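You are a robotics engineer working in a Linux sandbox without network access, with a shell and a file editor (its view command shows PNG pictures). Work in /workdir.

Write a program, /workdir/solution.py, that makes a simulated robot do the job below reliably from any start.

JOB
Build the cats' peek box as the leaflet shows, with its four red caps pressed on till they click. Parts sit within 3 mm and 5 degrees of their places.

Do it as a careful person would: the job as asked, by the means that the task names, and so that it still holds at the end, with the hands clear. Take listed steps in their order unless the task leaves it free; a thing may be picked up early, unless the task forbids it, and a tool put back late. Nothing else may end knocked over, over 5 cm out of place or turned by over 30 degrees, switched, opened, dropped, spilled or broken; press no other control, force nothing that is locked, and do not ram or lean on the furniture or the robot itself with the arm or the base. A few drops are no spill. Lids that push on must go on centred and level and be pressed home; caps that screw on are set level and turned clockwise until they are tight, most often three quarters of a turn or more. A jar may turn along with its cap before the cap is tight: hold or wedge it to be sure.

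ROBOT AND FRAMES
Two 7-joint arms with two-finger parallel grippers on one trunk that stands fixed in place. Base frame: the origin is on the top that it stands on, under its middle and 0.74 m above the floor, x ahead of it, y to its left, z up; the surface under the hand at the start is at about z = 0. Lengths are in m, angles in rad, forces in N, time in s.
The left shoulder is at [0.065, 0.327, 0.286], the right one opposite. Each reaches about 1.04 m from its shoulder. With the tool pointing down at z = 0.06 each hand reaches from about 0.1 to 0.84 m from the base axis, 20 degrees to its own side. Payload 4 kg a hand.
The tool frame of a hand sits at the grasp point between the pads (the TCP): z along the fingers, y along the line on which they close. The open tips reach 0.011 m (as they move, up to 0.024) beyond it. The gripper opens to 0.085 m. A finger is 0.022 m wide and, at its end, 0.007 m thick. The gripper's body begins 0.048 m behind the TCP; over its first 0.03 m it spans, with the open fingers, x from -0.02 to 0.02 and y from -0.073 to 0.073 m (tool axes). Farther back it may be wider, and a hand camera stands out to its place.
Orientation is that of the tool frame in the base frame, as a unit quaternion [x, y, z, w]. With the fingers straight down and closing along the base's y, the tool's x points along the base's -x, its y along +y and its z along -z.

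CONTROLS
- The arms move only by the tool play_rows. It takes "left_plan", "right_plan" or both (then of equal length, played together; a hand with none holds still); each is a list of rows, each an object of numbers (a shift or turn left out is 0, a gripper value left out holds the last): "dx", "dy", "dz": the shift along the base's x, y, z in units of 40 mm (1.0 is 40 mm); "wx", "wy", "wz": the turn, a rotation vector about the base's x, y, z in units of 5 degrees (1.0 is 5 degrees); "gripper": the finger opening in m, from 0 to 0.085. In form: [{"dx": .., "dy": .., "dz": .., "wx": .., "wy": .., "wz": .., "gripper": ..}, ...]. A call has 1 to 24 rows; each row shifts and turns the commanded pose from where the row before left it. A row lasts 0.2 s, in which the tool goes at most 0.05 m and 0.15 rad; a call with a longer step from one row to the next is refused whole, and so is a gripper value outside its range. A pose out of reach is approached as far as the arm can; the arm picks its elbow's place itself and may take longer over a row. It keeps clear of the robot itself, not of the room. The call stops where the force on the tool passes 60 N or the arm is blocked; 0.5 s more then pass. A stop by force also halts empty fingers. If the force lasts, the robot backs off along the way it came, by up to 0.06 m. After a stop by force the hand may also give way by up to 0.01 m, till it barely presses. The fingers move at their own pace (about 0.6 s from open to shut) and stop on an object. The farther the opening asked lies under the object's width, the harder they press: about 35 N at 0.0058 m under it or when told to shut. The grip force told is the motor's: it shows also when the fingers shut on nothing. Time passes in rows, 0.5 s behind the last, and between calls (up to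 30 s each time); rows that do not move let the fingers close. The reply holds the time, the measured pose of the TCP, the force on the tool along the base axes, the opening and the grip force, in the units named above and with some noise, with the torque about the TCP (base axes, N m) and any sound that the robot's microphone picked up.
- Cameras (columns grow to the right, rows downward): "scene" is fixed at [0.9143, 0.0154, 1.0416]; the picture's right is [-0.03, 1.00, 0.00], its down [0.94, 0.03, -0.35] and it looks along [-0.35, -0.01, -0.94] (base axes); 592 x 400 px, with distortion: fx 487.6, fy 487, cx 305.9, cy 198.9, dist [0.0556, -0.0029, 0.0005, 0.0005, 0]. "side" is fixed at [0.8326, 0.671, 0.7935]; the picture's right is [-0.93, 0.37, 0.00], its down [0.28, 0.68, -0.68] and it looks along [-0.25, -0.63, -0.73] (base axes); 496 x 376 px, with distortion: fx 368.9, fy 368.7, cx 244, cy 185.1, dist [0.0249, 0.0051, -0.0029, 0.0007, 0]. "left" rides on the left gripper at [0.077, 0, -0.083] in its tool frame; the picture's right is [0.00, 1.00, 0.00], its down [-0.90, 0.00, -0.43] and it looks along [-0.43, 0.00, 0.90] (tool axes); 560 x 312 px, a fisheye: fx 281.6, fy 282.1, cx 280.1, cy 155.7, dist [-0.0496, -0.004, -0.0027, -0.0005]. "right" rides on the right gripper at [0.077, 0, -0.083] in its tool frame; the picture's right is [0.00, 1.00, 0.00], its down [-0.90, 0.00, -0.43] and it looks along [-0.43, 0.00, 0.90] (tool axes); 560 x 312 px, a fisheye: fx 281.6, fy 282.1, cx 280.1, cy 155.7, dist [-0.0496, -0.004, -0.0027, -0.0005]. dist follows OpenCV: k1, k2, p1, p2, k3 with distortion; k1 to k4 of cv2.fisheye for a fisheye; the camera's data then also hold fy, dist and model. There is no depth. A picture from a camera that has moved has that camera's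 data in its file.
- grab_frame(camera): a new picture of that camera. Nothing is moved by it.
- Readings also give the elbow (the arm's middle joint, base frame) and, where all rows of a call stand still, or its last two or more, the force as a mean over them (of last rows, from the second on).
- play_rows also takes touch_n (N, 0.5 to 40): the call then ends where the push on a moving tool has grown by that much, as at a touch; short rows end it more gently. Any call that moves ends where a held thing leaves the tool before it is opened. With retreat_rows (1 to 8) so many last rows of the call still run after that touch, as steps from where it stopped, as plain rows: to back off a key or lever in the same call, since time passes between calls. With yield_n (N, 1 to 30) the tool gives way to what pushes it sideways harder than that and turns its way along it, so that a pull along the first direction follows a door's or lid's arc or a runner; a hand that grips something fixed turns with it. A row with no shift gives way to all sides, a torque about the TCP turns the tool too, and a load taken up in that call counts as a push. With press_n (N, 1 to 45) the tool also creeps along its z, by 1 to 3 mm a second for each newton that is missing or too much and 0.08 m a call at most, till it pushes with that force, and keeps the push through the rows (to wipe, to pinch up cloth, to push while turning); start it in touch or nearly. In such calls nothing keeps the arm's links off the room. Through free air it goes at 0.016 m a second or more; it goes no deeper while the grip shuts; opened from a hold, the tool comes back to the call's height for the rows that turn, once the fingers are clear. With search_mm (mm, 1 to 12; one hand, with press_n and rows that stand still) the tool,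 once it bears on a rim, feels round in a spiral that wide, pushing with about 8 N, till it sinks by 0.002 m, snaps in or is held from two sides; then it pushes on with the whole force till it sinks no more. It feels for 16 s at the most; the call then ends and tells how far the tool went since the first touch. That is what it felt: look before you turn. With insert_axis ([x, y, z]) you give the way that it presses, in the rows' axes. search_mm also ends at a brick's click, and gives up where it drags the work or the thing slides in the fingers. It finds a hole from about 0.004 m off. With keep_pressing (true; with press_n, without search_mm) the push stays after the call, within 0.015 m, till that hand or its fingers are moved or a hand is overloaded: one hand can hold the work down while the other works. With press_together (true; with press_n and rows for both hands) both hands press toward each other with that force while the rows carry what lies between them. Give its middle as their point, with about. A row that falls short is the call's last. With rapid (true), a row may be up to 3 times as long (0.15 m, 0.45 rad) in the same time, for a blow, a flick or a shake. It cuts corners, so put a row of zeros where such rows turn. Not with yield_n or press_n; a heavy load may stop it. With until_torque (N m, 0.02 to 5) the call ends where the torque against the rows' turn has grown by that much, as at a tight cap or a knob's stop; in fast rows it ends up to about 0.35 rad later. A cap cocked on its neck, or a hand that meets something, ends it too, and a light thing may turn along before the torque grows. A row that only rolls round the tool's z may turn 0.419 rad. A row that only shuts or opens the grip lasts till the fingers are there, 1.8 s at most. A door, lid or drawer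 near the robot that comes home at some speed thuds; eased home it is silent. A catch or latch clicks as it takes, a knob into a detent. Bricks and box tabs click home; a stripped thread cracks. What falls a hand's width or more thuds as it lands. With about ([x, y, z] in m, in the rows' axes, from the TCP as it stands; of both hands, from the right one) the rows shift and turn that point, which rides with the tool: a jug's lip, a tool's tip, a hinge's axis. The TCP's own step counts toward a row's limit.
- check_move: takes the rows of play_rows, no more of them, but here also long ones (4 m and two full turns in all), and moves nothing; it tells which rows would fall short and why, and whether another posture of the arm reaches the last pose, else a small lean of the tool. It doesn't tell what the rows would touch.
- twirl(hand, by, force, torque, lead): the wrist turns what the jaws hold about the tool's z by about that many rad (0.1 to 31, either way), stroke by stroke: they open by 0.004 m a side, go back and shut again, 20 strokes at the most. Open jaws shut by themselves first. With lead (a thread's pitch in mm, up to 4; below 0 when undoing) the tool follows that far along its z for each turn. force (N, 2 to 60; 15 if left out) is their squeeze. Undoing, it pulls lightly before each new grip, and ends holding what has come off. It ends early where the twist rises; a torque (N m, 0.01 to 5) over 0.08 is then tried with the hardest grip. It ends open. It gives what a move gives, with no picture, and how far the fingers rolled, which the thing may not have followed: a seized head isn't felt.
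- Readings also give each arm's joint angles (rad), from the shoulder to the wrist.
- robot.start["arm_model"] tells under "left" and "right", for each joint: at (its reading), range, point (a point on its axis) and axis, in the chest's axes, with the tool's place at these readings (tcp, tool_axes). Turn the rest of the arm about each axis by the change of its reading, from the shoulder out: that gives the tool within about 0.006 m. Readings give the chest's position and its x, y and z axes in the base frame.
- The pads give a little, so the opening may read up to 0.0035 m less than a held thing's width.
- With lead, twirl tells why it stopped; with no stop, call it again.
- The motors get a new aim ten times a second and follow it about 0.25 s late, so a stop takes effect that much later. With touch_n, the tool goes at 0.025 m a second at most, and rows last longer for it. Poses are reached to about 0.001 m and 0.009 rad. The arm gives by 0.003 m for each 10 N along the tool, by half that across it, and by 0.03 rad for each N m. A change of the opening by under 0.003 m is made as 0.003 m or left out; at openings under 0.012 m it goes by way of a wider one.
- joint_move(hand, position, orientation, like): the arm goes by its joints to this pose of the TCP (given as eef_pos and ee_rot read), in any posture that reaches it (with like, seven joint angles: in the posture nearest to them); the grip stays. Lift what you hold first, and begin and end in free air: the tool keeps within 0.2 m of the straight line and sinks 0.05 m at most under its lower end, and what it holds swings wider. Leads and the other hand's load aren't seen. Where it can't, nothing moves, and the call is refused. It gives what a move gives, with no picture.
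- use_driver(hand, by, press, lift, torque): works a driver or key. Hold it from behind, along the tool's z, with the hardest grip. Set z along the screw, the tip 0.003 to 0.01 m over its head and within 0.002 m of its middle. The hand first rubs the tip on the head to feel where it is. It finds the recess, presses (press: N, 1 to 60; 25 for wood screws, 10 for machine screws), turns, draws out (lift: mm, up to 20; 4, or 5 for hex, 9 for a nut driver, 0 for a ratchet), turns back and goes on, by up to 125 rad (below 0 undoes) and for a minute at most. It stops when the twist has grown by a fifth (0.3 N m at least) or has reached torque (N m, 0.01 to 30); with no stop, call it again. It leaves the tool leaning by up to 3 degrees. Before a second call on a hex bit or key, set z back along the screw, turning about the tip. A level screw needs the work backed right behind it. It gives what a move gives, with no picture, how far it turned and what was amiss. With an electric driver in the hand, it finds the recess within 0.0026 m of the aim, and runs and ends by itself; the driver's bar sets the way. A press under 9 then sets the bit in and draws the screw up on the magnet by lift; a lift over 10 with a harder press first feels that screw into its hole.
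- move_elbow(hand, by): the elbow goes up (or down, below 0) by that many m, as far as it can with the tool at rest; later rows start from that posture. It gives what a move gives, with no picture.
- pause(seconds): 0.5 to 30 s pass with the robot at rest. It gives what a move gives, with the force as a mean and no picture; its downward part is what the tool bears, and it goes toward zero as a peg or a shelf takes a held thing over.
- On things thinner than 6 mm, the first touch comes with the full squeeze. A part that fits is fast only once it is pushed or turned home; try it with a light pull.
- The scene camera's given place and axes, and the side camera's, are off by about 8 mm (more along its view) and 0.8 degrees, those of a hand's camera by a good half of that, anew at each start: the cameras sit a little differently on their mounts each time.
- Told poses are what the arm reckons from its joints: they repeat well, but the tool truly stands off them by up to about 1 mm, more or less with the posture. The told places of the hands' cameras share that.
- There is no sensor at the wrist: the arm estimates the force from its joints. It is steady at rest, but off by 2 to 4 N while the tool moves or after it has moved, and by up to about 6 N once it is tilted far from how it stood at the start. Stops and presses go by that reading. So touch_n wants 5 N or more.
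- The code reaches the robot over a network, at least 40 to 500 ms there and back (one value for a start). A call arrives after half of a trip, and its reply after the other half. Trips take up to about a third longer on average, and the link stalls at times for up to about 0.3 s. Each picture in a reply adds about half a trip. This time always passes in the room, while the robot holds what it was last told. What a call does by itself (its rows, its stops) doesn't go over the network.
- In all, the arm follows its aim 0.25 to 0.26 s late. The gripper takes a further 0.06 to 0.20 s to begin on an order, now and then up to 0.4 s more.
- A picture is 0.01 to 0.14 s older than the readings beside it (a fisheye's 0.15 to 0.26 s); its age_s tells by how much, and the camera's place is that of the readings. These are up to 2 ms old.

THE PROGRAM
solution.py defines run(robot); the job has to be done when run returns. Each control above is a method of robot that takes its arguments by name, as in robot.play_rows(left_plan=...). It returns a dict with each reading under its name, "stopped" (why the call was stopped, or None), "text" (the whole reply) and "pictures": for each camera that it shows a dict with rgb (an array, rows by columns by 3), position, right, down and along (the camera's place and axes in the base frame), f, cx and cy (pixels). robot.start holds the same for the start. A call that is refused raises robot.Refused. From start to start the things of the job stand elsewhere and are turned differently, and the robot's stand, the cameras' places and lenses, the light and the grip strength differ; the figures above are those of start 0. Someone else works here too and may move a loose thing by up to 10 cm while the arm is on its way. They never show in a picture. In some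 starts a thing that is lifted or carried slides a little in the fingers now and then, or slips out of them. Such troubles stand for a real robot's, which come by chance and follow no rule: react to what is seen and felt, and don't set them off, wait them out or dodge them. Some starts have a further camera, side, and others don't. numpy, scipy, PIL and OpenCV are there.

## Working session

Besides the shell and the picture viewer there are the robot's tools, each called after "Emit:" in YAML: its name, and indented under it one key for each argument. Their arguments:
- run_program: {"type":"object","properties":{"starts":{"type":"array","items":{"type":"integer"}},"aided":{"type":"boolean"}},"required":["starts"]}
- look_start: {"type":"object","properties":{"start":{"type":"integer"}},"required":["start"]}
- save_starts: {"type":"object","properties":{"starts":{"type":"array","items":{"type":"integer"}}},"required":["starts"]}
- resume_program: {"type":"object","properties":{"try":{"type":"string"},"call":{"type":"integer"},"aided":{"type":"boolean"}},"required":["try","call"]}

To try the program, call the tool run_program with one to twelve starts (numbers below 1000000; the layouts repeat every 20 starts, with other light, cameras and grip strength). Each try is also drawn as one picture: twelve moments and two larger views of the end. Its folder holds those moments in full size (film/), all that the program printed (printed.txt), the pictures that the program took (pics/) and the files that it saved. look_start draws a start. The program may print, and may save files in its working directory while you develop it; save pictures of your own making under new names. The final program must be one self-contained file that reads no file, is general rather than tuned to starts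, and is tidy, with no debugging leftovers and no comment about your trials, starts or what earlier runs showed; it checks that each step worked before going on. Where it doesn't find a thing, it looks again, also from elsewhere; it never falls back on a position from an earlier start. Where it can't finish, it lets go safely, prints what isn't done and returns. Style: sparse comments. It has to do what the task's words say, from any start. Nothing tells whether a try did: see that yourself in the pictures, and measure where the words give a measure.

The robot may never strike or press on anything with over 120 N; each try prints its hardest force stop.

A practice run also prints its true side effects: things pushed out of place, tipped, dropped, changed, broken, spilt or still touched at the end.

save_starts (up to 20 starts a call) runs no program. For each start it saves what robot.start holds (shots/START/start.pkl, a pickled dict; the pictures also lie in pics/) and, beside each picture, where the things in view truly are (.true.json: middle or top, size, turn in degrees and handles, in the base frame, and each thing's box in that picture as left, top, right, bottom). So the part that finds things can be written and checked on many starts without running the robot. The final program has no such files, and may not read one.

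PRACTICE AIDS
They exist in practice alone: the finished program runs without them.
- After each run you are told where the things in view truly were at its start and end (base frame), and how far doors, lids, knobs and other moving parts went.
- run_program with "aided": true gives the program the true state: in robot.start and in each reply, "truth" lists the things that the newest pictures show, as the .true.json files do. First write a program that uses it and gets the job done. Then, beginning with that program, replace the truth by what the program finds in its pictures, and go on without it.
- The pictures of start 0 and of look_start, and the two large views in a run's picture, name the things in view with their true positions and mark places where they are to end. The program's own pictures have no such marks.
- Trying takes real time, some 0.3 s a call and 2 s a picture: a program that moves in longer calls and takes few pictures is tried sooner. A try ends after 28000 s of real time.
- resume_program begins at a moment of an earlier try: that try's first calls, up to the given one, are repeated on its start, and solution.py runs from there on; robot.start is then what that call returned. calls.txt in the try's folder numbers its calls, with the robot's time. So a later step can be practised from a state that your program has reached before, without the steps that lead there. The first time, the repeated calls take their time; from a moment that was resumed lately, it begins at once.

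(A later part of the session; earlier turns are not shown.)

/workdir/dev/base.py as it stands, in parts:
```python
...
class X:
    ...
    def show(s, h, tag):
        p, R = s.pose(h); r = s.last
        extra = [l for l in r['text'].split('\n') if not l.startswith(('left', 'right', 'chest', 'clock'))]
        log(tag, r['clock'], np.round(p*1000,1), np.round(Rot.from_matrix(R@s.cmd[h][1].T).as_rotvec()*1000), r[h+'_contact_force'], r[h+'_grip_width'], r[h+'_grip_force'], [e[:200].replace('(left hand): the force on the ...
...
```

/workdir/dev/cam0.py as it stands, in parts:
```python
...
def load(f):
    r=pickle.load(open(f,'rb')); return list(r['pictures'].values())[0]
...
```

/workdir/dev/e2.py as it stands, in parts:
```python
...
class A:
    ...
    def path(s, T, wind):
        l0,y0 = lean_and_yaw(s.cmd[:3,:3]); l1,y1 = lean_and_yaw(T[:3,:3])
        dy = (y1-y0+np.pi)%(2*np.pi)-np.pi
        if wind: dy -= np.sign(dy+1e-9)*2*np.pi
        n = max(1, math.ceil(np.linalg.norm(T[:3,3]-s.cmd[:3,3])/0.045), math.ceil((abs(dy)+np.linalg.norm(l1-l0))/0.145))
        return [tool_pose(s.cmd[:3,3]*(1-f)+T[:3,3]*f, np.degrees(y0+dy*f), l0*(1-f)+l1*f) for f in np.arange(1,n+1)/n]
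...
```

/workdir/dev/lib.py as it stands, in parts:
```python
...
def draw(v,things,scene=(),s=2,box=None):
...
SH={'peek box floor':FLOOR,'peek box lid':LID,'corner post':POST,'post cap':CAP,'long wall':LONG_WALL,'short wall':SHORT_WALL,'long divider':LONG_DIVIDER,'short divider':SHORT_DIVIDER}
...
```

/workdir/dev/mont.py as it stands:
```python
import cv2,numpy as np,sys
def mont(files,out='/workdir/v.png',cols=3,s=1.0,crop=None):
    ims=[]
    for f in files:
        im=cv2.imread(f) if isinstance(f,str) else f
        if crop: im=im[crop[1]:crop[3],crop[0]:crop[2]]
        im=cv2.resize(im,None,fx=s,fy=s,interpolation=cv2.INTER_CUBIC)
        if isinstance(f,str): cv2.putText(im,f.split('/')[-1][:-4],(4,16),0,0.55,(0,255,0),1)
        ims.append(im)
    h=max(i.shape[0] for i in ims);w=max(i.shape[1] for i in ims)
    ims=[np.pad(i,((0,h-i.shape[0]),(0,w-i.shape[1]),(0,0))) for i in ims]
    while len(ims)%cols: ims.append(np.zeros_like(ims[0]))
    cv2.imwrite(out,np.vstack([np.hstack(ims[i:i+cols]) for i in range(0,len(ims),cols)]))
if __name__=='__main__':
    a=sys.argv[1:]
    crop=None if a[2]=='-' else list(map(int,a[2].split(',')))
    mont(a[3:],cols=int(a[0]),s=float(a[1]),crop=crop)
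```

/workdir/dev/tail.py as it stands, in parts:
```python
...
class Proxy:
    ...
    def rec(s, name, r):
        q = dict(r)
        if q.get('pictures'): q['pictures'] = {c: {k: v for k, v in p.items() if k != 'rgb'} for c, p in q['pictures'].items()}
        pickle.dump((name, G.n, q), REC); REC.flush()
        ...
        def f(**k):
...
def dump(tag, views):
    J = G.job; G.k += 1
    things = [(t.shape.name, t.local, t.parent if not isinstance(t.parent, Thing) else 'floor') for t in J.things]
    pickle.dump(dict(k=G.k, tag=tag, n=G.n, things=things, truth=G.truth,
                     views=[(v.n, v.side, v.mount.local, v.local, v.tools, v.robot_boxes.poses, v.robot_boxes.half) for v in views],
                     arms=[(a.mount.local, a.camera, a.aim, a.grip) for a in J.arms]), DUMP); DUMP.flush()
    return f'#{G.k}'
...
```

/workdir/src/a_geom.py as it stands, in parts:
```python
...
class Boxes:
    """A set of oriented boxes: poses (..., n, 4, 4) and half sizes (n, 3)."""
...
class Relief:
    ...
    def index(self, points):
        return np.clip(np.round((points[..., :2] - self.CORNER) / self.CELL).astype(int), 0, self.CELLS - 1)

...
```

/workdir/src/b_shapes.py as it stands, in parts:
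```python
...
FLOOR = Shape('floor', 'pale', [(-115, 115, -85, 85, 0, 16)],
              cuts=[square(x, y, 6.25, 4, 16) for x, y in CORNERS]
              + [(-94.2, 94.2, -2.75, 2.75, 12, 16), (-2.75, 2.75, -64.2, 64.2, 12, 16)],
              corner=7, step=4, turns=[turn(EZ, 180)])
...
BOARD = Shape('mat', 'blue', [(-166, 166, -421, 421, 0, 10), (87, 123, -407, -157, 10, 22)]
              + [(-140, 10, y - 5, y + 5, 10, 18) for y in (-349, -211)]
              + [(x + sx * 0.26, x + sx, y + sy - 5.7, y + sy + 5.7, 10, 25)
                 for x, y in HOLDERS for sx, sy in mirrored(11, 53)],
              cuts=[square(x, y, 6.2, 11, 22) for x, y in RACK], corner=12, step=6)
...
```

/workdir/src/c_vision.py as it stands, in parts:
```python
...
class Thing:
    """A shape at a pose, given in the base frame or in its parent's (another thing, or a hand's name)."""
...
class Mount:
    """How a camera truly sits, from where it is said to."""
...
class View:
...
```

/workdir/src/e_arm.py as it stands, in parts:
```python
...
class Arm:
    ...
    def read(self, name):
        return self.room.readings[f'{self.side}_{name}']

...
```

```bash
cd /workdir && ls runs/012_start200 | head; ls runs/012_start200/pics | head -5; wc -l runs/012_start200/log.txt; grep -v 'no way to take' runs/012_start200/log.txt | sed -n '28,330p' | cut -c1-230 | grep -v '^\[[0-9 ]*\] *\(joint_move\|cand\)' | head -220
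```

```text
calls.txt
dump.pkl
film
film.png
log.txt
pics
printed.txt
rec.pkl
solution.py
000_left.json
000_left.png
000_right.json
000_right.png
000_scene.json
276 runs/012_start200/log.txt
[78 151]     cap [647 -10   8] z[ 0. -0.  1.] yaw123
[78 151]     cap [647 170   7] z[ 0. -0.  1.] yaw174
[85 193] inspect long divider True +2 0.81 16 [654 354  10] z[ 0. -0.  1.] yaw-90 true[ 1.   0.6 -0.2] yaw90.0 tilt0 #11
[85 193] PLAN long divider 0.0 [654 354  10] z[ 0. -0.  1.] yaw-90 seat [ 0.  0. 12.] left [-20   0  67] z[ 0.  0. -1.] yaw180 lean 0 0 cpu 0.4 #12
[90 203] take left err [-0.12 -0.26 -0.06  0.44 -0.05 -0.02] true[ 0.6 -1.3 -0.4] yaw90.0 tilt0
[91 205]    width 0.0048 26.9 [1.3, 0.5, -0.1]
[98 216] gauge [0.49 0.72 0.88 0.81] inhand [-1.5   0.1  -0.21  0.03 -0.35  0.06] floor [-0.37  0.44 -0.17  0.04] obs [ 0.36 -0.08  0.54] err [ 0.58 -1.48 21.67 -0.05  0.33 -0.15] #13
[99 218]       at [ 0.36  0.99 12.8   0.43  0.   -0.15] [-2.3, 0.9, -0.3] [-0.32, -0.4, -0.01]
[101 218] gauge [0.56 0.74 0.92 0.81] inhand [-2.91  0.46 -0.1  -0.11 -0.81 -0.17] floor [-0.05 -0.31 -0.12 -0.02] obs [ 0.41 -0.6   0.54] err [ 0.77 -0.11 12.79 -0.03 -0.15  0.09] #14
[102 220]       at [-0.23 -0.01 10.19 -0.03 -0.15  0.09] [-1.9, 0.2, -0.5] [-0.11, -0.15, -0.07]
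[103 221]       at [-0.03 -0.11  6.29 -0.03 -0.15  0.09] [-0.2, 0.3, -0.6] [-0.15, -0.02, 0.05]
[104 223]     play_rows stopped in row 6 (left hand): touch
[104 223]       at [ 0.29 -0.5   0.22 -0.11  0.26  0.09] [0.4, 0.9, -0.7] [-0.07, 0.02, 0.12]
[106 223] gauge [0.57 0.71 0.86 0.81] inhand [-2.83  0.24 -0.59  0.19 -0.74 -0.19] floor [ 0.12 -0.01  0.04  0.03] obs [0.75 0.04 0.34] err [-0.03 -0.42  0.67 -0.05  0.63  0.09] #15
[110 227] confirm [ 0.27 -0.52  1.42 -0.94  0.15 -0.12] 0.76 true[ 0.9  0.5 -1.7] yaw90.0 tilt0 #16
[117 239] inspect short divider True +2 0.8 17 [604 355  11] z[0. 0. 1.] yaw90 true[ 0.7  0.4 -0.1] yaw90.0 tilt0 #17
[117 239] PLAN short divider 0.05 [604 355  11] z[0. 0. 1.] yaw90 seat [ 0.  0. 12.] left [-30   0  67] z[ 0.  0. -1.] yaw180 lean 0 0 cpu 0.2 #18
[122 249] take left err [ 1.05 -0.29 -0.29 -0.07 -0.03 -0.05] true[ 0.6 -0.3 -0.1] yaw90.0 tilt0
[123 250]    width 0.0051 26.7 [-1.5, 1.2, -1.4]
[134 274] gauge [0.58 0.72 0.76 0.81] inhand [ 0.01  0.15  0.    0.07 -0.47  0.1 ] floor [-0.33  0.12  0.13 -0.04] obs [-0.33 -0.14 -0.28] err [-0.52  0.25 78.12 -0.01  0.73 -0.17] #19
[135 276]       at [-0.45  0.18 69.92 -0.24  0.15 -0.17] [0.8, 0.1, -0.4] [0.11, 0.16, -0.08]
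[137 276] gauge [0.54 0.74 0.76 0.82] inhand [-0.1   0.1   0.5   0.11 -0.39  0.08] floor [-0.07 -0.2   0.05  0.03] obs [-0.39 -0.27 -0.34] err [-0.49  0.44 69.37 -0.23  0.1  -0.17] #20
[138 278]       at [-0.39  0.24 66.27 -0.23  0.1  -0.17] [2.2, 0.0, -0.9] [0.0, 0.32, -0.26]
[139 279]       at [-0.25 -0.16 63.71  0.23 -0.02 -0.29] [1.3, 0.5, -0.8] [-0.08, 0.34, -0.02]
[140 282]       at [-0.15 -0.36 39.01  0.23 -0.02  0.29] [-1.0, -0.7, -0.6] [-0.1, -0.11, -0.08]
[142 282] gauge [0.57 0.75 0.72 0.81] inhand [0.82 0.01 0.04 0.13 0.04 0.23] floor [ 0.23 -0.06  0.19 -0.05] obs [-0.43 -0.38 -0.46] err [ 0.54 -0.19 39.29  0.19 -0.41  0.19] #21
[143 284]       at [ 0.61 -0.53 36.05 -0.26 -0.3   0.19] [-1.5, -1.2, -0.7] [0.09, -0.24, 0.03]
[144 286]       at [-0.46 -0.16 33.04 -0.15  0.27 -0.27] [-0.5, 0.3, 0.0] [-0.01, 0.0, 0.0]
[145 289]       at [ 0.    0.48 12.82  0.31  0.05  0.3 ] [0.3, -0.1, -0.9] [0.02, -0.1, 0.05]
[147 289] gauge [0.65 0.67 0.79 0.79] inhand [ 0.56 -0.28  0.55  0.26  0.01  0.41] floor [-0.34  0.07 -0.16  0.06] obs [-0.12 -0.14 -0.57] err [ 0.09  0.69 12.47  0.48  0.15  0.06] #22
[148 291]       at [ 0.1  -0.03  9.99 -0.1  -0.2  -0.06] [-0.6, -0.1, -0.8] [0.03, -0.05, 0.08]
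[149 292]       at [ 0.5  -0.33  5.69 -0.1  -0.2  -0.06] [-0.1, 0.3, 0.6] [-0.08, -0.04, -0.09]
[150 294]       at [-0.14  0.14 -0.08  0.13  0.26 -0.06] [1.6, 1.0, 4.6] [-0.03, 0.3, -0.02]
[152 294] gauge [0.69 0.7  0.8  0.8 ] inhand [ 0.62 -0.37  0.6   0.4   0.01  0.45] floor [ 0.17  0.06 -0.33  0.02] obs [-0.38 -0.19 -0.04] err [-0.27  0.18  0.2   0.23  0.18 -0.12] #23
[156 298] confirm [-0.56 -0.39  0.12  0.07  0.51  0.04] 0.76 true[ 0.7 -0.1  0.7] yaw-180.0 tilt0 #24
[166 319] inspect post True +2 0.71 23 [ 635 -107   12] z[ 0. -0.  1.] yaw-179 true[ 0.1 -0.5 -1.1] yaw-180.0 tilt0 #25
[173 333] inspect post True +2 0.6 34 [ 635 -239   12] z[0. 0. 1.] yaw91 true[ 0.3 -0.5 -0.9] yaw90.0 tilt0 #27
[177 348] inspect post True +1 0.62 29 [ 635 -304   12] z[ 0. -0.  1.] yaw-180 true[ 0.2 -0.6 -1.2] yaw-180.0 tilt0 #29
[177 348] inspect post True +0 0.59 15 [ 612 -366    1] z[ 0. -0.  1.] yaw-70 true[ 0.  -0.9 -1.3] yaw-70.0 tilt0 #31
[177 348] PLAN post 0.0 [ 635 -107   12] z[ 0. -0.  1.] yaw-179 seat [97. 67.  5.] right [ 0  0 65] z[ 0.  0. -1.] yaw-90 lean 0 0 cpu 0.6 #32
[182 367] take right err [ 0.05  0.5  -0.16  0.01  0.16  0.05] true[-0.1  0.1 -1.1] yaw-180.0 tilt0
[183 369]    width 0.0259 29.0 [0.6, 0.7, 0.1]
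[191 385] gauge [0.59 0.74 0.85 0.83] inhand [-1.1   0.17  0.54  0.03 -0.22 -0.08] floor [ 0.24 -0.11  0.25 -0.03] obs [ 0.19 -0.57  0.22] err [-0.07  0.24 28.86  0.1  -0.06  0.21] #33
[192 387]       at [ 0.53  0.61 20.46 -0.01 -0.06  0.21] [0.6, 0.2, 0.3] [-0.05, 0.04, -0.01]
[194 387] gauge [0.57 0.68 0.84 0.83] inhand [-1.11  0.34  0.63 -0.04 -0.16 -0.03] floor [-0.16  0.2  -0.27 -0.  ] obs [ 0.16 -0.62  0.24] err [ 0.68  0.25 20.75 -0.13 -0.15  0.17] #34
[195 389]       at [ 0.58  0.09 16.55 -0.01 -0.15 -0.4 ] [0.1, -0.5, -1.6] [-0.07, -0.01, 0.12]
[196 390]       at [-0.02  0.08 13.45 -0.01 -0.15  0.17] [-0.1, 0.5, -1.3] [-0.09, -0.01, 0.12]
[197 393]     play_rows stopped in row 10 (right hand): touch
[197 393]       at [ 0.18 -0.02  1.25 -0.01 -0.15  0.06] [1.1, -1.7, -0.7] [0.1, 0.22, 0.07]
[199 393] gauge [0.57 0.67 0.83 0.81] inhand [-1.25  0.46  0.92 -0.14 -0.13 -0.09] floor [-0.03 -0.06  0.01 -0.03] obs [ 0.05 -0.22  0.35] err [ 0.12 -0.04  1.11 -0.2  -0.2   0.15] #35
[200 396]     play_rows stopped in row 6 (right hand): touch
[200 396]       at [ 0.52  0.25  1.01 -0.2  -0.2   0.26] [1.5, -2.2, -1.4] [0.17, 0.28, 0.03]
[202 396] gauge [0.54 0.64 0.84 0.82] inhand [-1.38  0.57  1.11 -0.31 -0.12 -0.09] floor [-0.05 -0.03 -0.08  0.01] obs [-0.07 -0.18  0.51] err [ 0.43  0.17  0.98 -0.4  -0.22  0.25] #36
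[206 399] confirm [-0.51  0.16  0.79 -0.1   0.09  0.17] 0.71 true[ 0.9 -0.2  0. ] yaw91.0 tilt0 #37
[206 399] PLAN post 0.0 [ 635 -239   12] z[0. 0. 1.] yaw91 seat [-97. -67.   5.] right [ 0  0 65] z[ 0.  0. -1.] yaw180 lean 0 0 cpu 0.3 #38
[211 409] take right err [ 0.12  0.68 -0.04 -0.15  0.33 -0.04] true[ 0.  -0.5 -1.1] yaw90.0 tilt0
[212 410]    width 0.0259 28.5 [0.1, -0.3, 0.0]
[220 429] PRINT Setback: there is no view of the post
[224 440]     play_rows stopped in row 7 (right hand): touch
[236 459] inspect post True +3 0.65 35 [ 414 -419    1] z[ 0. -0.  1.] yaw-90 true[-0.4  0.3 -1.3] yaw-90.0 tilt0 #40
[246 483] inspect post True +3 0.67 36 [ 635 -305   12] z[ 0. -0.  1.] yaw180 true[ 0.  -0.3 -0.9] yaw-180.0 tilt0 #42
[246 483] inspect post True +0 0.6 25 [ 612 -367    1] z[0. 0. 1.] yaw-69 true[ 0.1 -0.5 -1.2] yaw-70.0 tilt0 #44
[246 483] PLAN post 0.0 [ 414 -419    1] z[ 0. -0.  1.] yaw-90 seat [-97. -67.   5.] right [ 0  0 65] z[ 0.  0. -1.] yaw90 lean 0 0 cpu 0.3 #45
[252 505] take right err [ 0.62  0.3  -0.04 -0.15  0.17  0.08] true[ 0.1  0.  -1.2] yaw-90.0 tilt0
[253 506]    width 0.0259 29.3 [-0.1, -1.7, -1.8]
[262 524] gauge [0.6  0.68 0.75 0.88] inhand [-1.11 -0.11  0.53 -0.36  0.    0.07] floor [0.09 0.52 0.56 0.07] obs [-0.76  0.33  0.62] err [-1.06 -0.21 27.89 -0.17  0.29 -0.32] #46
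[263 526]       at [-0.46  0.99 18.89 -0.17  0.29 -0.32] [0.2, -0.5, -1.4] [-0.02, 0.02, 0.03]
[265 526] gauge [0.61 0.6  0.72 0.87] inhand [-0.95 -0.13  0.31 -0.35 -0.06  0.06] floor [ 0.22 -0.04  0.38  0.04] obs [-0.52  0.52  0.47] err [-0.45  1.1  18.58 -0.2   0.27 -0.35] #47
[266 528]       at [ 0.53  0.11 16.98  0.25 -0.07  0.22] [1.2, -0.9, -1.4] [0.06, 0.17, -0.03]
[267 529]       at [-0.27 -0.46 13.77 -0.43 -0.07 -0.24] [1.4, 0.7, -1.5] [-0.22, 0.26, -0.12]
[268 532]     play_rows stopped in row 10 (right hand): touch
[268 532]       at [ 0.2   0.02  0.38 -0.09  0.04  0.11] [0.8, 0.9, 0.5] [-0.09, 0.15, -0.03]
[270 532] gauge [0.57 0.64 0.73 0.86] inhand [-1.18 -0.16  0.47 -0.27 -0.13  0.05] floor [-0.11 -0.12 -0.39  0.06] obs [-0.72  0.3   0.69] err [0.18 0.24 0.54 0.   0.04 0.06] #48
[274 536] confirm [ 0.19 -0.15  0.55 -0.51  0.01  0.46] 0.69 true[ 1.2  0.3 -0.7] yaw-89.0 tilt0 #49
[274 536] PLAN post 0.0 [ 635 -305   12] z[ 0. -0.  1.] yaw180 seat [ 97. -67.   5.] right [ 0  0 65] z[ 0.  0. -1.] yaw90 lean 0 0 cpu 0.2 #50
[280 548] take right err [-0.21 -0.28 -0.63 -0.2   0.2  -0.13] true[ 0.  -0.5 -1.1] yaw-180.0 tilt0
[281 550]    width 0.0259 28.7 [1.0, -0.7, 0.1]
[286 559] PRINT Setback: there is no view of the post
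[289 567]     play_rows stopped in row 7 (right hand): touch
[301 587] inspect post True +3 0.62 29 [ 416 -421    1] z[0. 0. 1.] yaw0 true[-0.3 -0.3 -1.3] yaw1.0 tilt0 #52
[307 603] inspect post True +2 0.64 25 [ 612 -367    1] z[ 0. -0.  1.] yaw-71 true[-0.1 -0.4 -1.3] yaw-70.0 tilt0 #54
[307 603] PLAN post 0.0 [ 612 -367    1] z[ 0. -0.  1.] yaw-71 seat [ 97. -67.   5.] right [ 0  0 65] z[ 0.  0. -1.] yaw90 lean 0 0 cpu 0.2 #55
[312 617] take right err [-0.26  0.44 -0.11  0.2  -0.18  0.04] true[ 0.3 -0.2 -1.1] yaw-70.0 tilt0
[313 618]    width 0.0259 29.0 [0.2, -0.1, -1.0]
[317 625] PRINT Setback: there is no view of the post
[320 633]     play_rows stopped in row 7 (right hand): touch
[332 653] inspect post True +3 0.61 35 [ 416 -421    1] z[0. 0. 1.] yaw0 true[-0.2 -0.3 -1.3] yaw1.0 tilt0 #57
[336 667] inspect post True +1 0.61 17 [ 526 -420    1] z[-0. -0.  1.] yaw0 true[ 0.3 -0.4 -1.3] yaw1.0 tilt0 #59
[336 667] PLAN post 0.0 [ 416 -421    1] z[0. 0. 1.] yaw0 seat [ 97. -67.   5.] right [ 0  0 65] z[ 0.  0. -1.] yaw90 lean 0 0 cpu 0.2 #60
[341 680] take right err [ 0.6   0.1  -0.39 -0.08  0.24 -0.2 ] true[-0.5  0.3 -1.2] yaw1.0 tilt0
[342 682]    width 0.0259 28.8 [-0.8, -2.0, -0.7]
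[346 689] PRINT Setback: there is no view of the post
[349 697]     play_rows stopped in row 7 (right hand): touch
[361 716] inspect post True +3 0.61 30 [ 415 -419    1] z[0. 0. 1.] yaw1 true[ 0.1  0.2 -1.1] yaw1.0 tilt0 #62
[365 730] inspect post True +1 0.6 15 [ 526 -419    1] z[-0. -0.  1.] yaw0 true[ 0.4 -0.5 -1.3] yaw1.0 tilt0 #64
[365 730] PLAN post 0.0 [ 415 -419    1] z[0. 0. 1.] yaw1 seat [ 97. -67.   5.] right [ 0  0 65] z[ 0.  0. -1.] yaw90 lean 0 0 cpu 0.2 #65
[370 743] take right err [ 0.26  0.14  0.05 -0.07 -0.21  0.1 ] true[-0.2  1.  -1. ] yaw1.0 tilt0
[371 745]    width 0.0259 29.0 [0.2, -0.2, -0.8]
[375 752] PRINT Setback: there is no view of the post
[378 760]     play_rows stopped in row 7 (right hand): touch
[390 780] inspect post True +3 0.6 31 [ 415 -419    1] z[-0. -0.  1.] yaw1 true[-0.4  0.2 -1.4] yaw1.0 tilt0 #67
[398 806] inspect post True +2 0.58 27 [ 526 -420    1] z[-0. -0.  1.] yaw0 true[ 0.3 -0.3 -1.2] yaw1.0 tilt0 #69
[398 806] PLAN post 0.0 [ 415 -419    1] z[-0. -0.  1.] yaw1 seat [ 97. -67.   5.] right [ 0  0 65] z[ 0.  0. -1.] yaw90 lean 0 0 cpu 0.2 #70
[404 821] take right err [-0.38 -0.37 -0.38 -0.03  0.05 -0.01] true[-0.5  0.7 -1.3] yaw1.0 tilt0
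[405 822]    width 0.0259 28.7 [-0.4, 1.2, -1.2]
[409 829] PRINT Setback: there is no view of the post
[412 838]     play_rows stopped in row 7 (right hand): touch
[424 857] inspect post True +3 0.6 34 [ 416 -420    1] z[0. 0. 1.] yaw0 true[ 0.2 -0.5 -1.1] yaw1.0 tilt0 #72
[428 871] inspect post True +1 0.62 16 [ 526 -419    1] z[-0. -0.  1.] yaw1 true[ 0.4 -0.6 -0.9] yaw1.0 tilt0 #74
[428 871] PLAN post 0.0 [ 416 -420    1] z[0. 0. 1.] yaw0 seat [ 97. -67.   5.] right [ 0  0 65] z[ 0.  0. -1.] yaw90 lean 0 0 cpu 0.2 #75
[433 884] take right err [ 0.41 -0.11 -1.21  0.03  0.28  0.27] true[ 0.3  0.3 -1.1] yaw1.0 tilt0
[434 886]    width 0.0256 28.9 [-1.2, -0.2, -1.4]
[438 893] PRINT Setback: there is no view of the post
[441 901]     play_rows stopped in row 7 (right hand): touch
[453 920] inspect post True +3 0.61 30 [ 470 -418    2] z[ 0. -0.  1.] yaw1 true[ 0.6 -0.6 -1.8] yaw1.0 tilt0 #77
[457 935] inspect post True +1 0.62 29 [ 526 -419    1] z[-0. -0.  1.] yaw0 true[ 0.3 -0.6 -1.5] yaw1.0 tilt0 #79
[457 935] PLAN post 0.0 [ 470 -418    2] z[ 0. -0.  1.] yaw1 seat [ 97. -67.   5.] right [ 0  0 65] z[ 0.  0. -1.] yaw-0 lean 0 0 cpu 0.2 #80
[462 949] take right err [-0.28  0.09 -0.39 -0.03  0.25  0.09] true[ 0.8 -0.7 -1.5] yaw1.0 tilt0
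[463 950]    width 0.0259 28.3 [1.7, 0.6, 0.3]
[470 962] gauge [0.64 0.72 0.79 0.84] inhand [-0.57 -0.46  1.06  0.4   0.13 -0.13] floor [-0.71 -0.04 -0.26 -0.16] obs [-0.7  -0.45  0.28] err [ 0.44  0.03 27.81  0.8  -0.38  0.17] #81
[471 964]       at [-0.32 -0.23 19.21  0.23 -0.15  0.17] [1.6, 0.9, -0.4] [-0.45, 0.16, -0.01]
[473 964] gauge [0.62 0.7  0.79 0.83] inhand [-0.45 -0.61  0.84  0.5   0.07 -0.24] floor [ 0.18 -0.22  0.32 -0.02] obs [-0.45 -0.29  0.06] err [-0.36  0.12 19.04  0.35 -0.12  0.3 ] #82
[474 966]       at [ 0.08  0.6  17.04 -0.11  0.11 -0.16] [0.1, 0.4, -2.0] [-0.13, -0.01, -0.11]
[475 967]       at [-0.62 -0.57 13.34  0.    0.11 -0.16] [0.9, -0.2, -1.3] [-0.19, 0.23, -0.04]
[476 970]     play_rows stopped in row 9 (right hand): touch
[476 970]       at [ 0.48  0.33  0.14  0.    0.11 -0.16] [-0.5, 0.7, 0.2] [-0.15, -0.03, -0.1]
[478 970] gauge [0.64 0.67 0.74 0.83] inhand [-0.81 -0.73  1.07  0.6  -0.04 -0.27] floor [-0.09  0.33 -0.28  0.01] obs [-0.65 -0.51  0.05] err [ 0.21  0.13  0.23  0.09  0.24 -0.15] #83
[482 973] confirm [-0.14 -0.03  0.31 -0.43  0.33 -0.04] 0.7 true[ 1.3 -0.   0. ] yaw0.0 tilt0 #84
[482 973] PLAN post 0.18 [ 526 -419    1] z[-0. -0.  1.] yaw0 seat [-97.  67.   5.] right [ 0  2 64] z[ 0.   -0.26 -0.97] yaw90 lean 15 15 cpu 0.1 #85
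[487 984] take right err [ 0.28 -0.32  0.    0.39  0.2   0.44] true[ 0.1 -0.  -1.4] yaw1.0 tilt0
[488 985]    width 0.0259 28.6 [0.1, 1.5, -2.0]
[500 1012] gauge [0.69 0.68 0.79 0.82] inhand [-0.17 -0.44  0.12  0.09 -0.39 -0.45] floor [ 1.45 -0.34  0.45 -0.04] obs [ 0.51 -0.26  0.31] err [-0.5   1.4  29.18  0.75 -0.06  0.4 ] #86
[501 1014]       at [ 0.97  0.83 20.07  0.43  0.17 -0.06] [0.3, -0.5, -1.7] [-0.06, -0.03, 0.02]
[503 1014] gauge [0.63 0.66 0.77 0.8 ] inhand [ 0.23 -0.46  0.04  0.04 -0.1  -0.51] floor [ 0.06  0.27  0.18 -0.  ] obs [-0.18 -0.46  0.15] err [ 0.91  0.17 19.78  0.11  0.22  0.01] #87
[504 1016]       at [ 0.35  0.6  17.58 -0.13 -0.34 -0.06] [0.3, -1.7, -1.7] [0.16, 0.19, 0.15]
[505 1017]       at [-0.39 -0.13 13.28  0.11  0.22  0.01] [0.9, -0.6, -1.1] [-0.07, 0.1, 0.02]
[506 1020]       at [-0.02 -0.12  0.47 -0.06  0.07 -0.09] [-1.5, -1.1, 2.7] [-0.16, -0.05, -0.09]
[508 1020] gauge [0.66 0.65 0.73 0.76] inhand [ 0.14 -0.49  0.1   0.05 -0.08 -0.6 ] floor [ 0.04 -0.   -0.27  0.03] obs [ 0.17 -0.64  0.02] err [ 0.01 -0.06  0.77 -0.08 -0.   -0.03] #88
[512 1024] confirm [ 0.48 -0.15  0.36 -0.09 -0.07  0.3 ] 0.73 true[ 0.3  0.2 -0.7] yaw-180.0 tilt0 #89
[519 1037] inspect long wall True +2 0.8 276 [454 354  67] z[-0. -0. -1.] yaw90 true[ 0.8  0.5 -0.7] yaw90.0 tilt0 #90
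[519 1037] inspect long wall True +0 0.84 242 [404 354  10] z[0. 0. 1.] yaw90 true[ 0.6  0.7 -0.8] yaw90.0 tilt0 #91
[519 1037] PLAN long wall 0.05 [404 354  10] z[0. 0. 1.] yaw90 seat [ 0. 67. 16.] left [30  0 63] z[ 0.  0. -1.] yaw-0 lean 0 0 cpu 0.6 #92
[524 1046] take left err [ 0.6  -0.42 -0.45  0.24 -0.12 -0.09] true[ 0.9  1.2 -0.8] yaw90.0 tilt0
[525 1047]    width 0.0048 26.3 [0.3, -0.5, -1.6]
[533 1065] PRINT Setback: there is no view of the long wall
[536 1072]     play_rows stopped in row 8 (left hand): touch
[545 1086] inspect long wall True +2 0.81 278 [454 354  67] z[-0. -0. -1.] yaw90 true[ 1.   0.6 -0.6] yaw90.0 tilt0 #93
[555 1105] inspect long wall True +3 0.81 383 [641 169  39] z[ 0.88  0.   -0.48] yaw-90 true[ 1.   0.2 -0.1] yaw-90.0 tilt61 #95
[555 1105] PLAN long wall 0.05 [454 354  67] z[-0. -0. -1.] yaw90 seat [  0. -67.  73.] left [-30   0  -6] z[0. 0. 1.] yaw180 lean 0 0 cpu 0.4 #96
[560 1117] take left err [-0.32 -0.77 -0.   -0.12  0.05 -0.27] true[ 1.2 -0.3 -0.6] yaw90.0 tilt0
[561 1118]    width 0.0048 26.7 [-0.3, 0.1, -0.2]
[570 1136] gauge [0.64 0.76 0.79 0.74] inhand [-0.95  0.5  -0.35  0.26  0.15 -0.16] floor [-1.08  0.01 -0.28  0.11] obs [ 0.35 -1.17 -0.52] err [ 2.17 -1.68 91.93 -0.07  0.14 -0.49] #97
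[571 1138]       at [-0.07  0.72 81.83 -0.07  0.14 -0.01] [-0.9, -1.5, -0.3] [0.18, -0.02, -0.1]
[573 1138] gauge [0.65 0.76 0.81 0.75] inhand [-0.94  0.55 -0.66  0.27  0.17 -0.16] floor [-0.02  0.03 -0.07 -0.06] obs [ 0.27 -1.07 -0.29] err [-0.02  0.59 82.2  -0.02  0.13  0.05] #98
[574 1140]       at [-0.02 -0.21 78.3  -0.02  0.13  0.05] [-1.2, -0.5, -0.2] [-0.08, -0.23, 0.1]
[575 1142]       at [-0.22 -0.41 75.3  -0.02  0.13  0.05] [-0.9, -0.6, -1.7] [0.04, -0.21, -0.02]
[576 1144]       at [-0.16 -0.28 65.73  0.3  -0.52  0.05] [1.0, 0.7, 0.4] [-0.15, 0.12, 0.04]
[578 1144] gauge [0.63 0.73 0.81 0.74] inhand [-0.83  0.53 -0.74  0.24  0.06 -0.16] floor [-0.13 -0.01 -0.04 -0.  ] obs [ 0.38 -1.16 -0.23] err [-0.01 -0.11 65.89  0.16 -0.53  0.05] #99
[579 1146]       at [ 0.53  0.86 62.65 -0.17  0.12  0.05] [-1.8, 1.4, -1.3] [-0.39, -0.11, -0.03]
[580 1147]       at [-0.36  0.16 59.71 -0.09  0.04  0.05] [-1.4, 0.6, -0.6] [-0.2, -0.14, 0.06]
[581 1150]     play_rows stopped in row 13 (left hand): touch
[581 1150]       at [-0.84 -0.85 40.3  -0.25 -0.12 -0.11] [1.0, -4.4, -0.4] [0.03, -0.06, 0.06]
[583 1150] gauge [0.62 0.38 0.76 0.71] inhand [-2.37  0.58 -1.04 -0.12  7.89 -0.2 ] floor [ 0.02 -0.14  0.26  0.04] obs [ 0.2  -1.44 -0.22] err [-0.84 -2.28 40.31  7.64 -0.5  -0.07] #100
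[584 1153]     play_rows stopped in row 7 (left hand): touch
[584 1153]       at [-0.24 -3.46 35.11  7.8  -0.5  -0.07] [-1.4, -3.6, 1.2] [-0.01, -0.34, -0.03]
[586 1153] gauge [0.5  0.32 0.76 0.7 ] inhand [-3.93  0.54 -4.14  0.06  7.52 -0.32] floor [ 0.03  0.25 -0.17 -0.06] obs [ 0.34 -1.54 -0.37] err [-0.27 -5.3  38.45  7.39 -0.27  0.11] #101
[587 1156]     play_rows stopped in row 6 (left hand): touch
[587 1156]       at [ 0.13 -5.   38.59  7.14 -0.35  0.11] [-1.7, -3.7, 1.5] [0.06, -0.29, -0.01]
[591 1159] confirm [-1.01 -0.14  0.26 -0.4  -0.6  -0.02] 0.46 true[ 0.7  2.2 27.4] yaw-90.0 tilt19 #102
[597 1170] inspect long wall True +2 0.73 241 [641 169  39] z[ 0.9   0.01 -0.44] yaw-89 true[ 0.7 -0.1 -1.2] yaw-90.0 tilt62 #103
[603 1181] inspect long wall True +2 0.76 260 [641 169  39] z[ 0.89  0.01 -0.46] yaw-90 true[ 0.8  0.1 -0.3] yaw-90.0 tilt62 #104
[609 1191] inspect long wall True +2 0.74 245 [641 169  38] z[ 0.9   0.01 -0.44] yaw-89 true[ 0.7  0.2 -0.9] yaw-90.0 tilt62 #105
[615 1202] inspect long wall True +2 0.76 262 [641 169  39] z[ 0.88  0.01 -0.47] yaw-90 true[ 0.7  0.1 -0.6] yaw-90.0 tilt62 #106
[621 1212] inspect long wall True +2 0.75 250 [641 169  38] z[ 0.9   0.01 -0.43] yaw-90 true[ 0.5  0.2 -0.9] yaw-90.0 tilt62 #107
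[627 1223] inspect long wall True +2 0.76 261 [641 169  39] z[ 0.88  0.   -0.47] yaw-90 true[ 0.8  0.2 -0.4] yaw-90.0 tilt62 #108
[633 1233] inspect long wall True +2 0.73 243 [641 169  38] z[ 0.9   0.01 -0.43] yaw-89 true[ 0.5  0.1 -0.8] yaw-90.0 tilt62 #109
[639 1244] inspect long wall True +2 0.76 263 [641 169  39] z[ 0.88  0.01 -0.47] yaw-90 true[ 0.8  0.1 -0.5] yaw-90.0 tilt62 #110
[645 1254] inspect long wall True +2 0.74 247 [641 169  38] z[ 0.9   0.01 -0.43] yaw-90 true[ 0.4  0.2 -0.9] yaw-90.0 tilt62 #111
[651 1264] inspect long wall True +2 0.75 259 [641 169  39] z[ 0.88  0.01 -0.47] yaw-90 true[ 0.6  0.1 -0.5] yaw-90.0 tilt62 #112
[657 1275] inspect long wall True +2 0.76 252 [641 169  38] z[ 0.9   0.01 -0.43] yaw-90 true[ 0.5  0.1 -0.8] yaw-90.0 tilt62 #113
[663 1285] inspect long wall True +2 0.77 263 [641 169  39] z[ 0.88  0.   -0.47] yaw-90 true[ 0.6 -0.  -0.4] yaw-90.0 tilt62 #114
[669 1296] inspect long wall True +2 0.74 245 [641 169  38] z[ 0.9   0.01 -0.44] yaw-89 true[ 0.5  0.1 -1.1] yaw-90.0 tilt62 #115
[675 1306] inspect long wall True +2 0.76 261 [641 169  39] z[ 0.88  0.01 -0.47] yaw-90 true[ 0.7  0.2 -0.4] yaw-90.0 tilt62 #116
[681 1316] inspect long wall True +2 0.75 251 [641 169  38] z[ 0.9   0.01 -0.43] yaw-89 true[ 0.4  0.1 -0.9] yaw-90.0 tilt62 #117
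[687 1327] inspect long wall True +2 0.76 261 [641 169  39] z[ 0.89  0.01 -0.47] yaw-90 true[ 0.8  0.2 -0.3] yaw-90.0 tilt62 #118
[693 1337] inspect long wall True +2 0.75 252 [641 169  38] z[ 0.9   0.01 -0.43] yaw-90 true[ 0.5  0.2 -0.8] yaw-90.0 tilt62 #119
[699 1348] inspect long wall True +2 0.76 259 [641 169  39] z[ 0.88  0.   -0.47] yaw-90 true[ 0.9 -0.  -0.5] yaw-90.0 tilt62 #120
[705 1358] inspect long wall True +2 0.76 253 [641 169  38] z[ 0.9   0.01 -0.43] yaw-90 true[ 0.6 -0.  -0.7] yaw-90.0 tilt62 #121
[711 1368] inspect long wall True +2 0.75 257 [641 169  39] z[ 0.88  0.   -0.48] yaw-90 true[ 0.7  0.2 -0.5] yaw-90.0 tilt62 #122
[717 1378] inspect long wall True +2 0.74 247 [641 169  38] z[ 0.9   0.01 -0.43] yaw-90 true[ 0.5  0.  -0.8] yaw-90.0 tilt62 #123
[723 1388] inspect long wall True +2 0.76 261 [641 169  39] z[ 0.88  0.01 -0.47] yaw-90 true[ 0.7 -0.  -0.6] yaw-90.0 tilt62 #124
[729 1399] inspect long wall True +2 0.76 255 [641 169  38] z[ 0.9   0.01 -0.43] yaw-90 true[ 0.4  0.2 -0.6] yaw-90.0 tilt62 #125
[735 1409] inspect long wall True +2 0.75 258 [641 169  38] z[ 0.89  0.01 -0.46] yaw-90 true[ 0.7  0.1 -0.2] yaw-90.0 tilt62 #126
[741 1419] inspect long wall True +2 0.75 249 [641 169  38] z[ 0.9   0.01 -0.43] yaw-89 true[ 0.4  0.1 -0.8] yaw-90.0 tilt62 #127
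[747 1430] inspect long wall True +2 0.75 259 [641 169  39] z[ 0.88  0.01 -0.47] yaw-90 true[ 0.8  0.2 -0.3] yaw-90.0 tilt62 #128
[753 1440] inspect long wall True +2 0.75 250 [641 169  38] z[ 0.9   0.01 -0.43] yaw-90 true[ 0.6 -0.1 -0.8] yaw-90.0 tilt62 #129
[759 1450] inspect long wall True +2 0.75 257 [641 169  39] z[ 0.88  0.   -0.47] yaw-90 true[ 0.8  0.2 -0.6] yaw-90.0 tilt62 #130
[765 1460] inspect long wall True +2 0.75 251 [641 169  38] z[ 0.9   0.01 -0.43] yaw-90 true[ 0.4  0.1 -0.8] yaw-90.0 tilt62 #131
[771 1475] PRINT Not done: ['long wall', 'short wall', 'lid', 'cap']
[771 1475] END cpu 199 MB 330
```

```bash
cd /workdir && cat >> dev/lib.py <<'EOF'
import json
def loads(f):
    out=[]
    with open(f,'rb') as h:
        while True:
            try: out.append(pickle.load(h))
            except Exception: return out
BYNAME={s.name:s for s in (*SH.values(),BOARD)}
class Run:
    def __init__(s,name):
        s.dir=glob.glob(f'/workdir/runs/{name}*')[0]; s.D={d['k']:d for d in loads(s.dir+'/dump.pkl')}; s.R={n:(nm,r) for nm,n,r in loads(s.dir+'/rec.pkl')}
    def pic(s,n,side):
        p=dict(s.R[n][1]['pictures'][side]); f=glob.glob(f'{s.dir}/pics/{n:03d}_{side}.png') or glob.glob(f'{s.dir}/pics/*{n}_{side}.png')
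        p['rgb']=cv2.imread(f[0])[:,:,::-1]; return p
    def state(s,k):
        d=s.D[k]; things=[Thing(BYNAME[n],T,p) for n,T,p in d['things']]
        floor=next((t for t in things if t.shape is FLOOR),None)
        for t in things:
            if t.parent=='floor': t.parent=floor
        views=[]
        for n,side,m,l,tools,bp,bh in d['views']:
            mt=Mount(); mt.local=m; v=View(s.pic(n,side),side,mt); v.local=l; v.tools=tools; v.robot_boxes=Boxes(bp,bh); v.name=f'#{k} {n} {side}'; views.append(v)
        return views,things
EOF
cat > dev/show.py <<'EOF'
# show.py RUN k[,k..] [scale] [raw] : overlays of dumps
exec(open('/workdir/dev/lib.py').read())
R=Run(sys.argv[1]); sc=int(sys.argv[3]) if len(sys.argv)>3 else 1; ims=[]
for k in map(int,sys.argv[2].split(',')):
    views,things=R.state(k)
    for v in views[-6:]: ims.append(draw(v,[] if 'raw' in sys.argv else [t for t in things if t.shape is not BOARD],things,sc))
mont(ims,cols=2 if sc>1 or len(ims)<5 else 3)
EOF
python3 dev/show.py 012 99,100 2 raw; sed -n '570,584p' runs/012_start200/calls.txt | cut -c1-200
```

```text
570 1136.0 s grab_frame
571 1138.2 s play_rows
572 1138.3 s grab_frame
573 1138.6 s grab_frame
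574 1140.3 s play_rows
575 1141.5 s play_rows
576 1143.6 s play_rows
577 1143.8 s grab_frame
578 1144.1 s grab_frame
579 1145.8 s play_rows
580 1147.1 s play_rows
581 1150.3 s play_rows
582 1150.5 s grab_frame
583 1150.8 s grab_frame
584 1153.3 s play_rowsTraceback (most recent call last):
  File "/workdir/dev/show.py", line 5, in <module>
    views,things=R.state(k)
                 ~~~~~~~^^^
  File "<string>", line 69, in state
  File "<string>", line 61, in pic
IndexError: list index out of range
```

View /workdir/v.png

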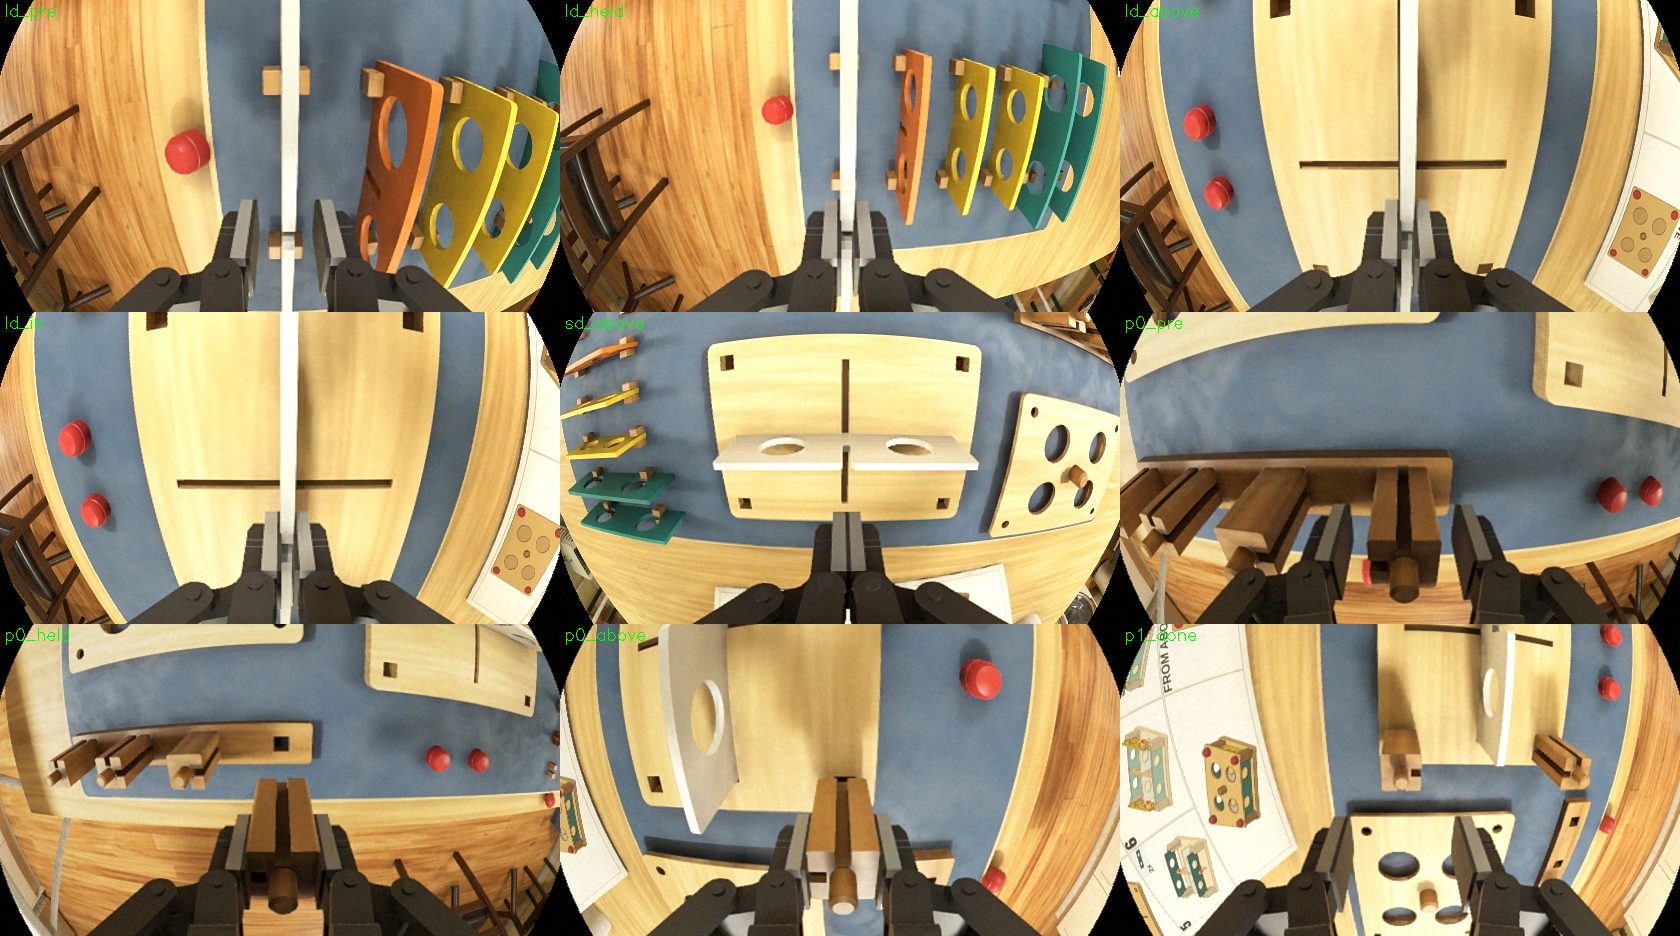

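```bash
cd /workdir && ls runs/012_start200/pics | wc -l; ls runs/012_start200/pics | grep png | sed -n '1,12p;200,230p' | tr '\n' ' '; ls runs/012_start200/pics | grep png | tail -3; du -sh runs/012_start200; df -h /workdir | tail -1
```

```text
440
000_left.png 000_right.png 000_scene.png 000_side.png 006_scene.png 010_left.png 015_left.png 019_left.png 024_left.png 033_right.png 038_right.png 042_right.png 762_left.png 765_left.png 768_left.png 771_left.png 775_left.png 778_left.png 781_left.png 784_left.png 787_left.png 790_left.png 793_left.png 796_left.png 799_left.png 802_left.png 805_left.png 808_left.png 811_left.png 814_left.png 817_left.png 821_left.png 824_left.png 817_left.png
821_left.png
824_left.png
64M	runs/012_start200
/dev/vda        252G  2.0G   80G   3% /
```

```bash
cd /workdir && python3 - <<'EOF'
import re
s=open('dev/lib.py').read()
s=s.replace("""f=glob.glob(f'{s.dir}/pics/{n:03d}_{side}.png') or glob.glob(f'{s.dir}/pics/*{n}_{side}.png')
        p['rgb']=cv2.imread(f[0])[:,:,::-1]; return p""","""files=sorted((f for f in glob.glob(s.dir+'/pics/*.png') if int(os.path.basename(f).split('_')[0])),key=lambda f:int(os.path.basename(f).split('_')[0]))
        grabs=[m for m in sorted(s.R) if s.R[m][0]=='grab_frame']; f=files[grabs.index(n)-len(grabs)]; assert side in f and len(files)==len(grabs),(len(files),len(grabs))
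        p['rgb']=cv2.imread(f)[:,:,::-1]; return p""")
open('dev/lib.py','w').write(s)
EOF
python3 dev/show.py 012 99,100 2 raw
```

```text
(no output)
```

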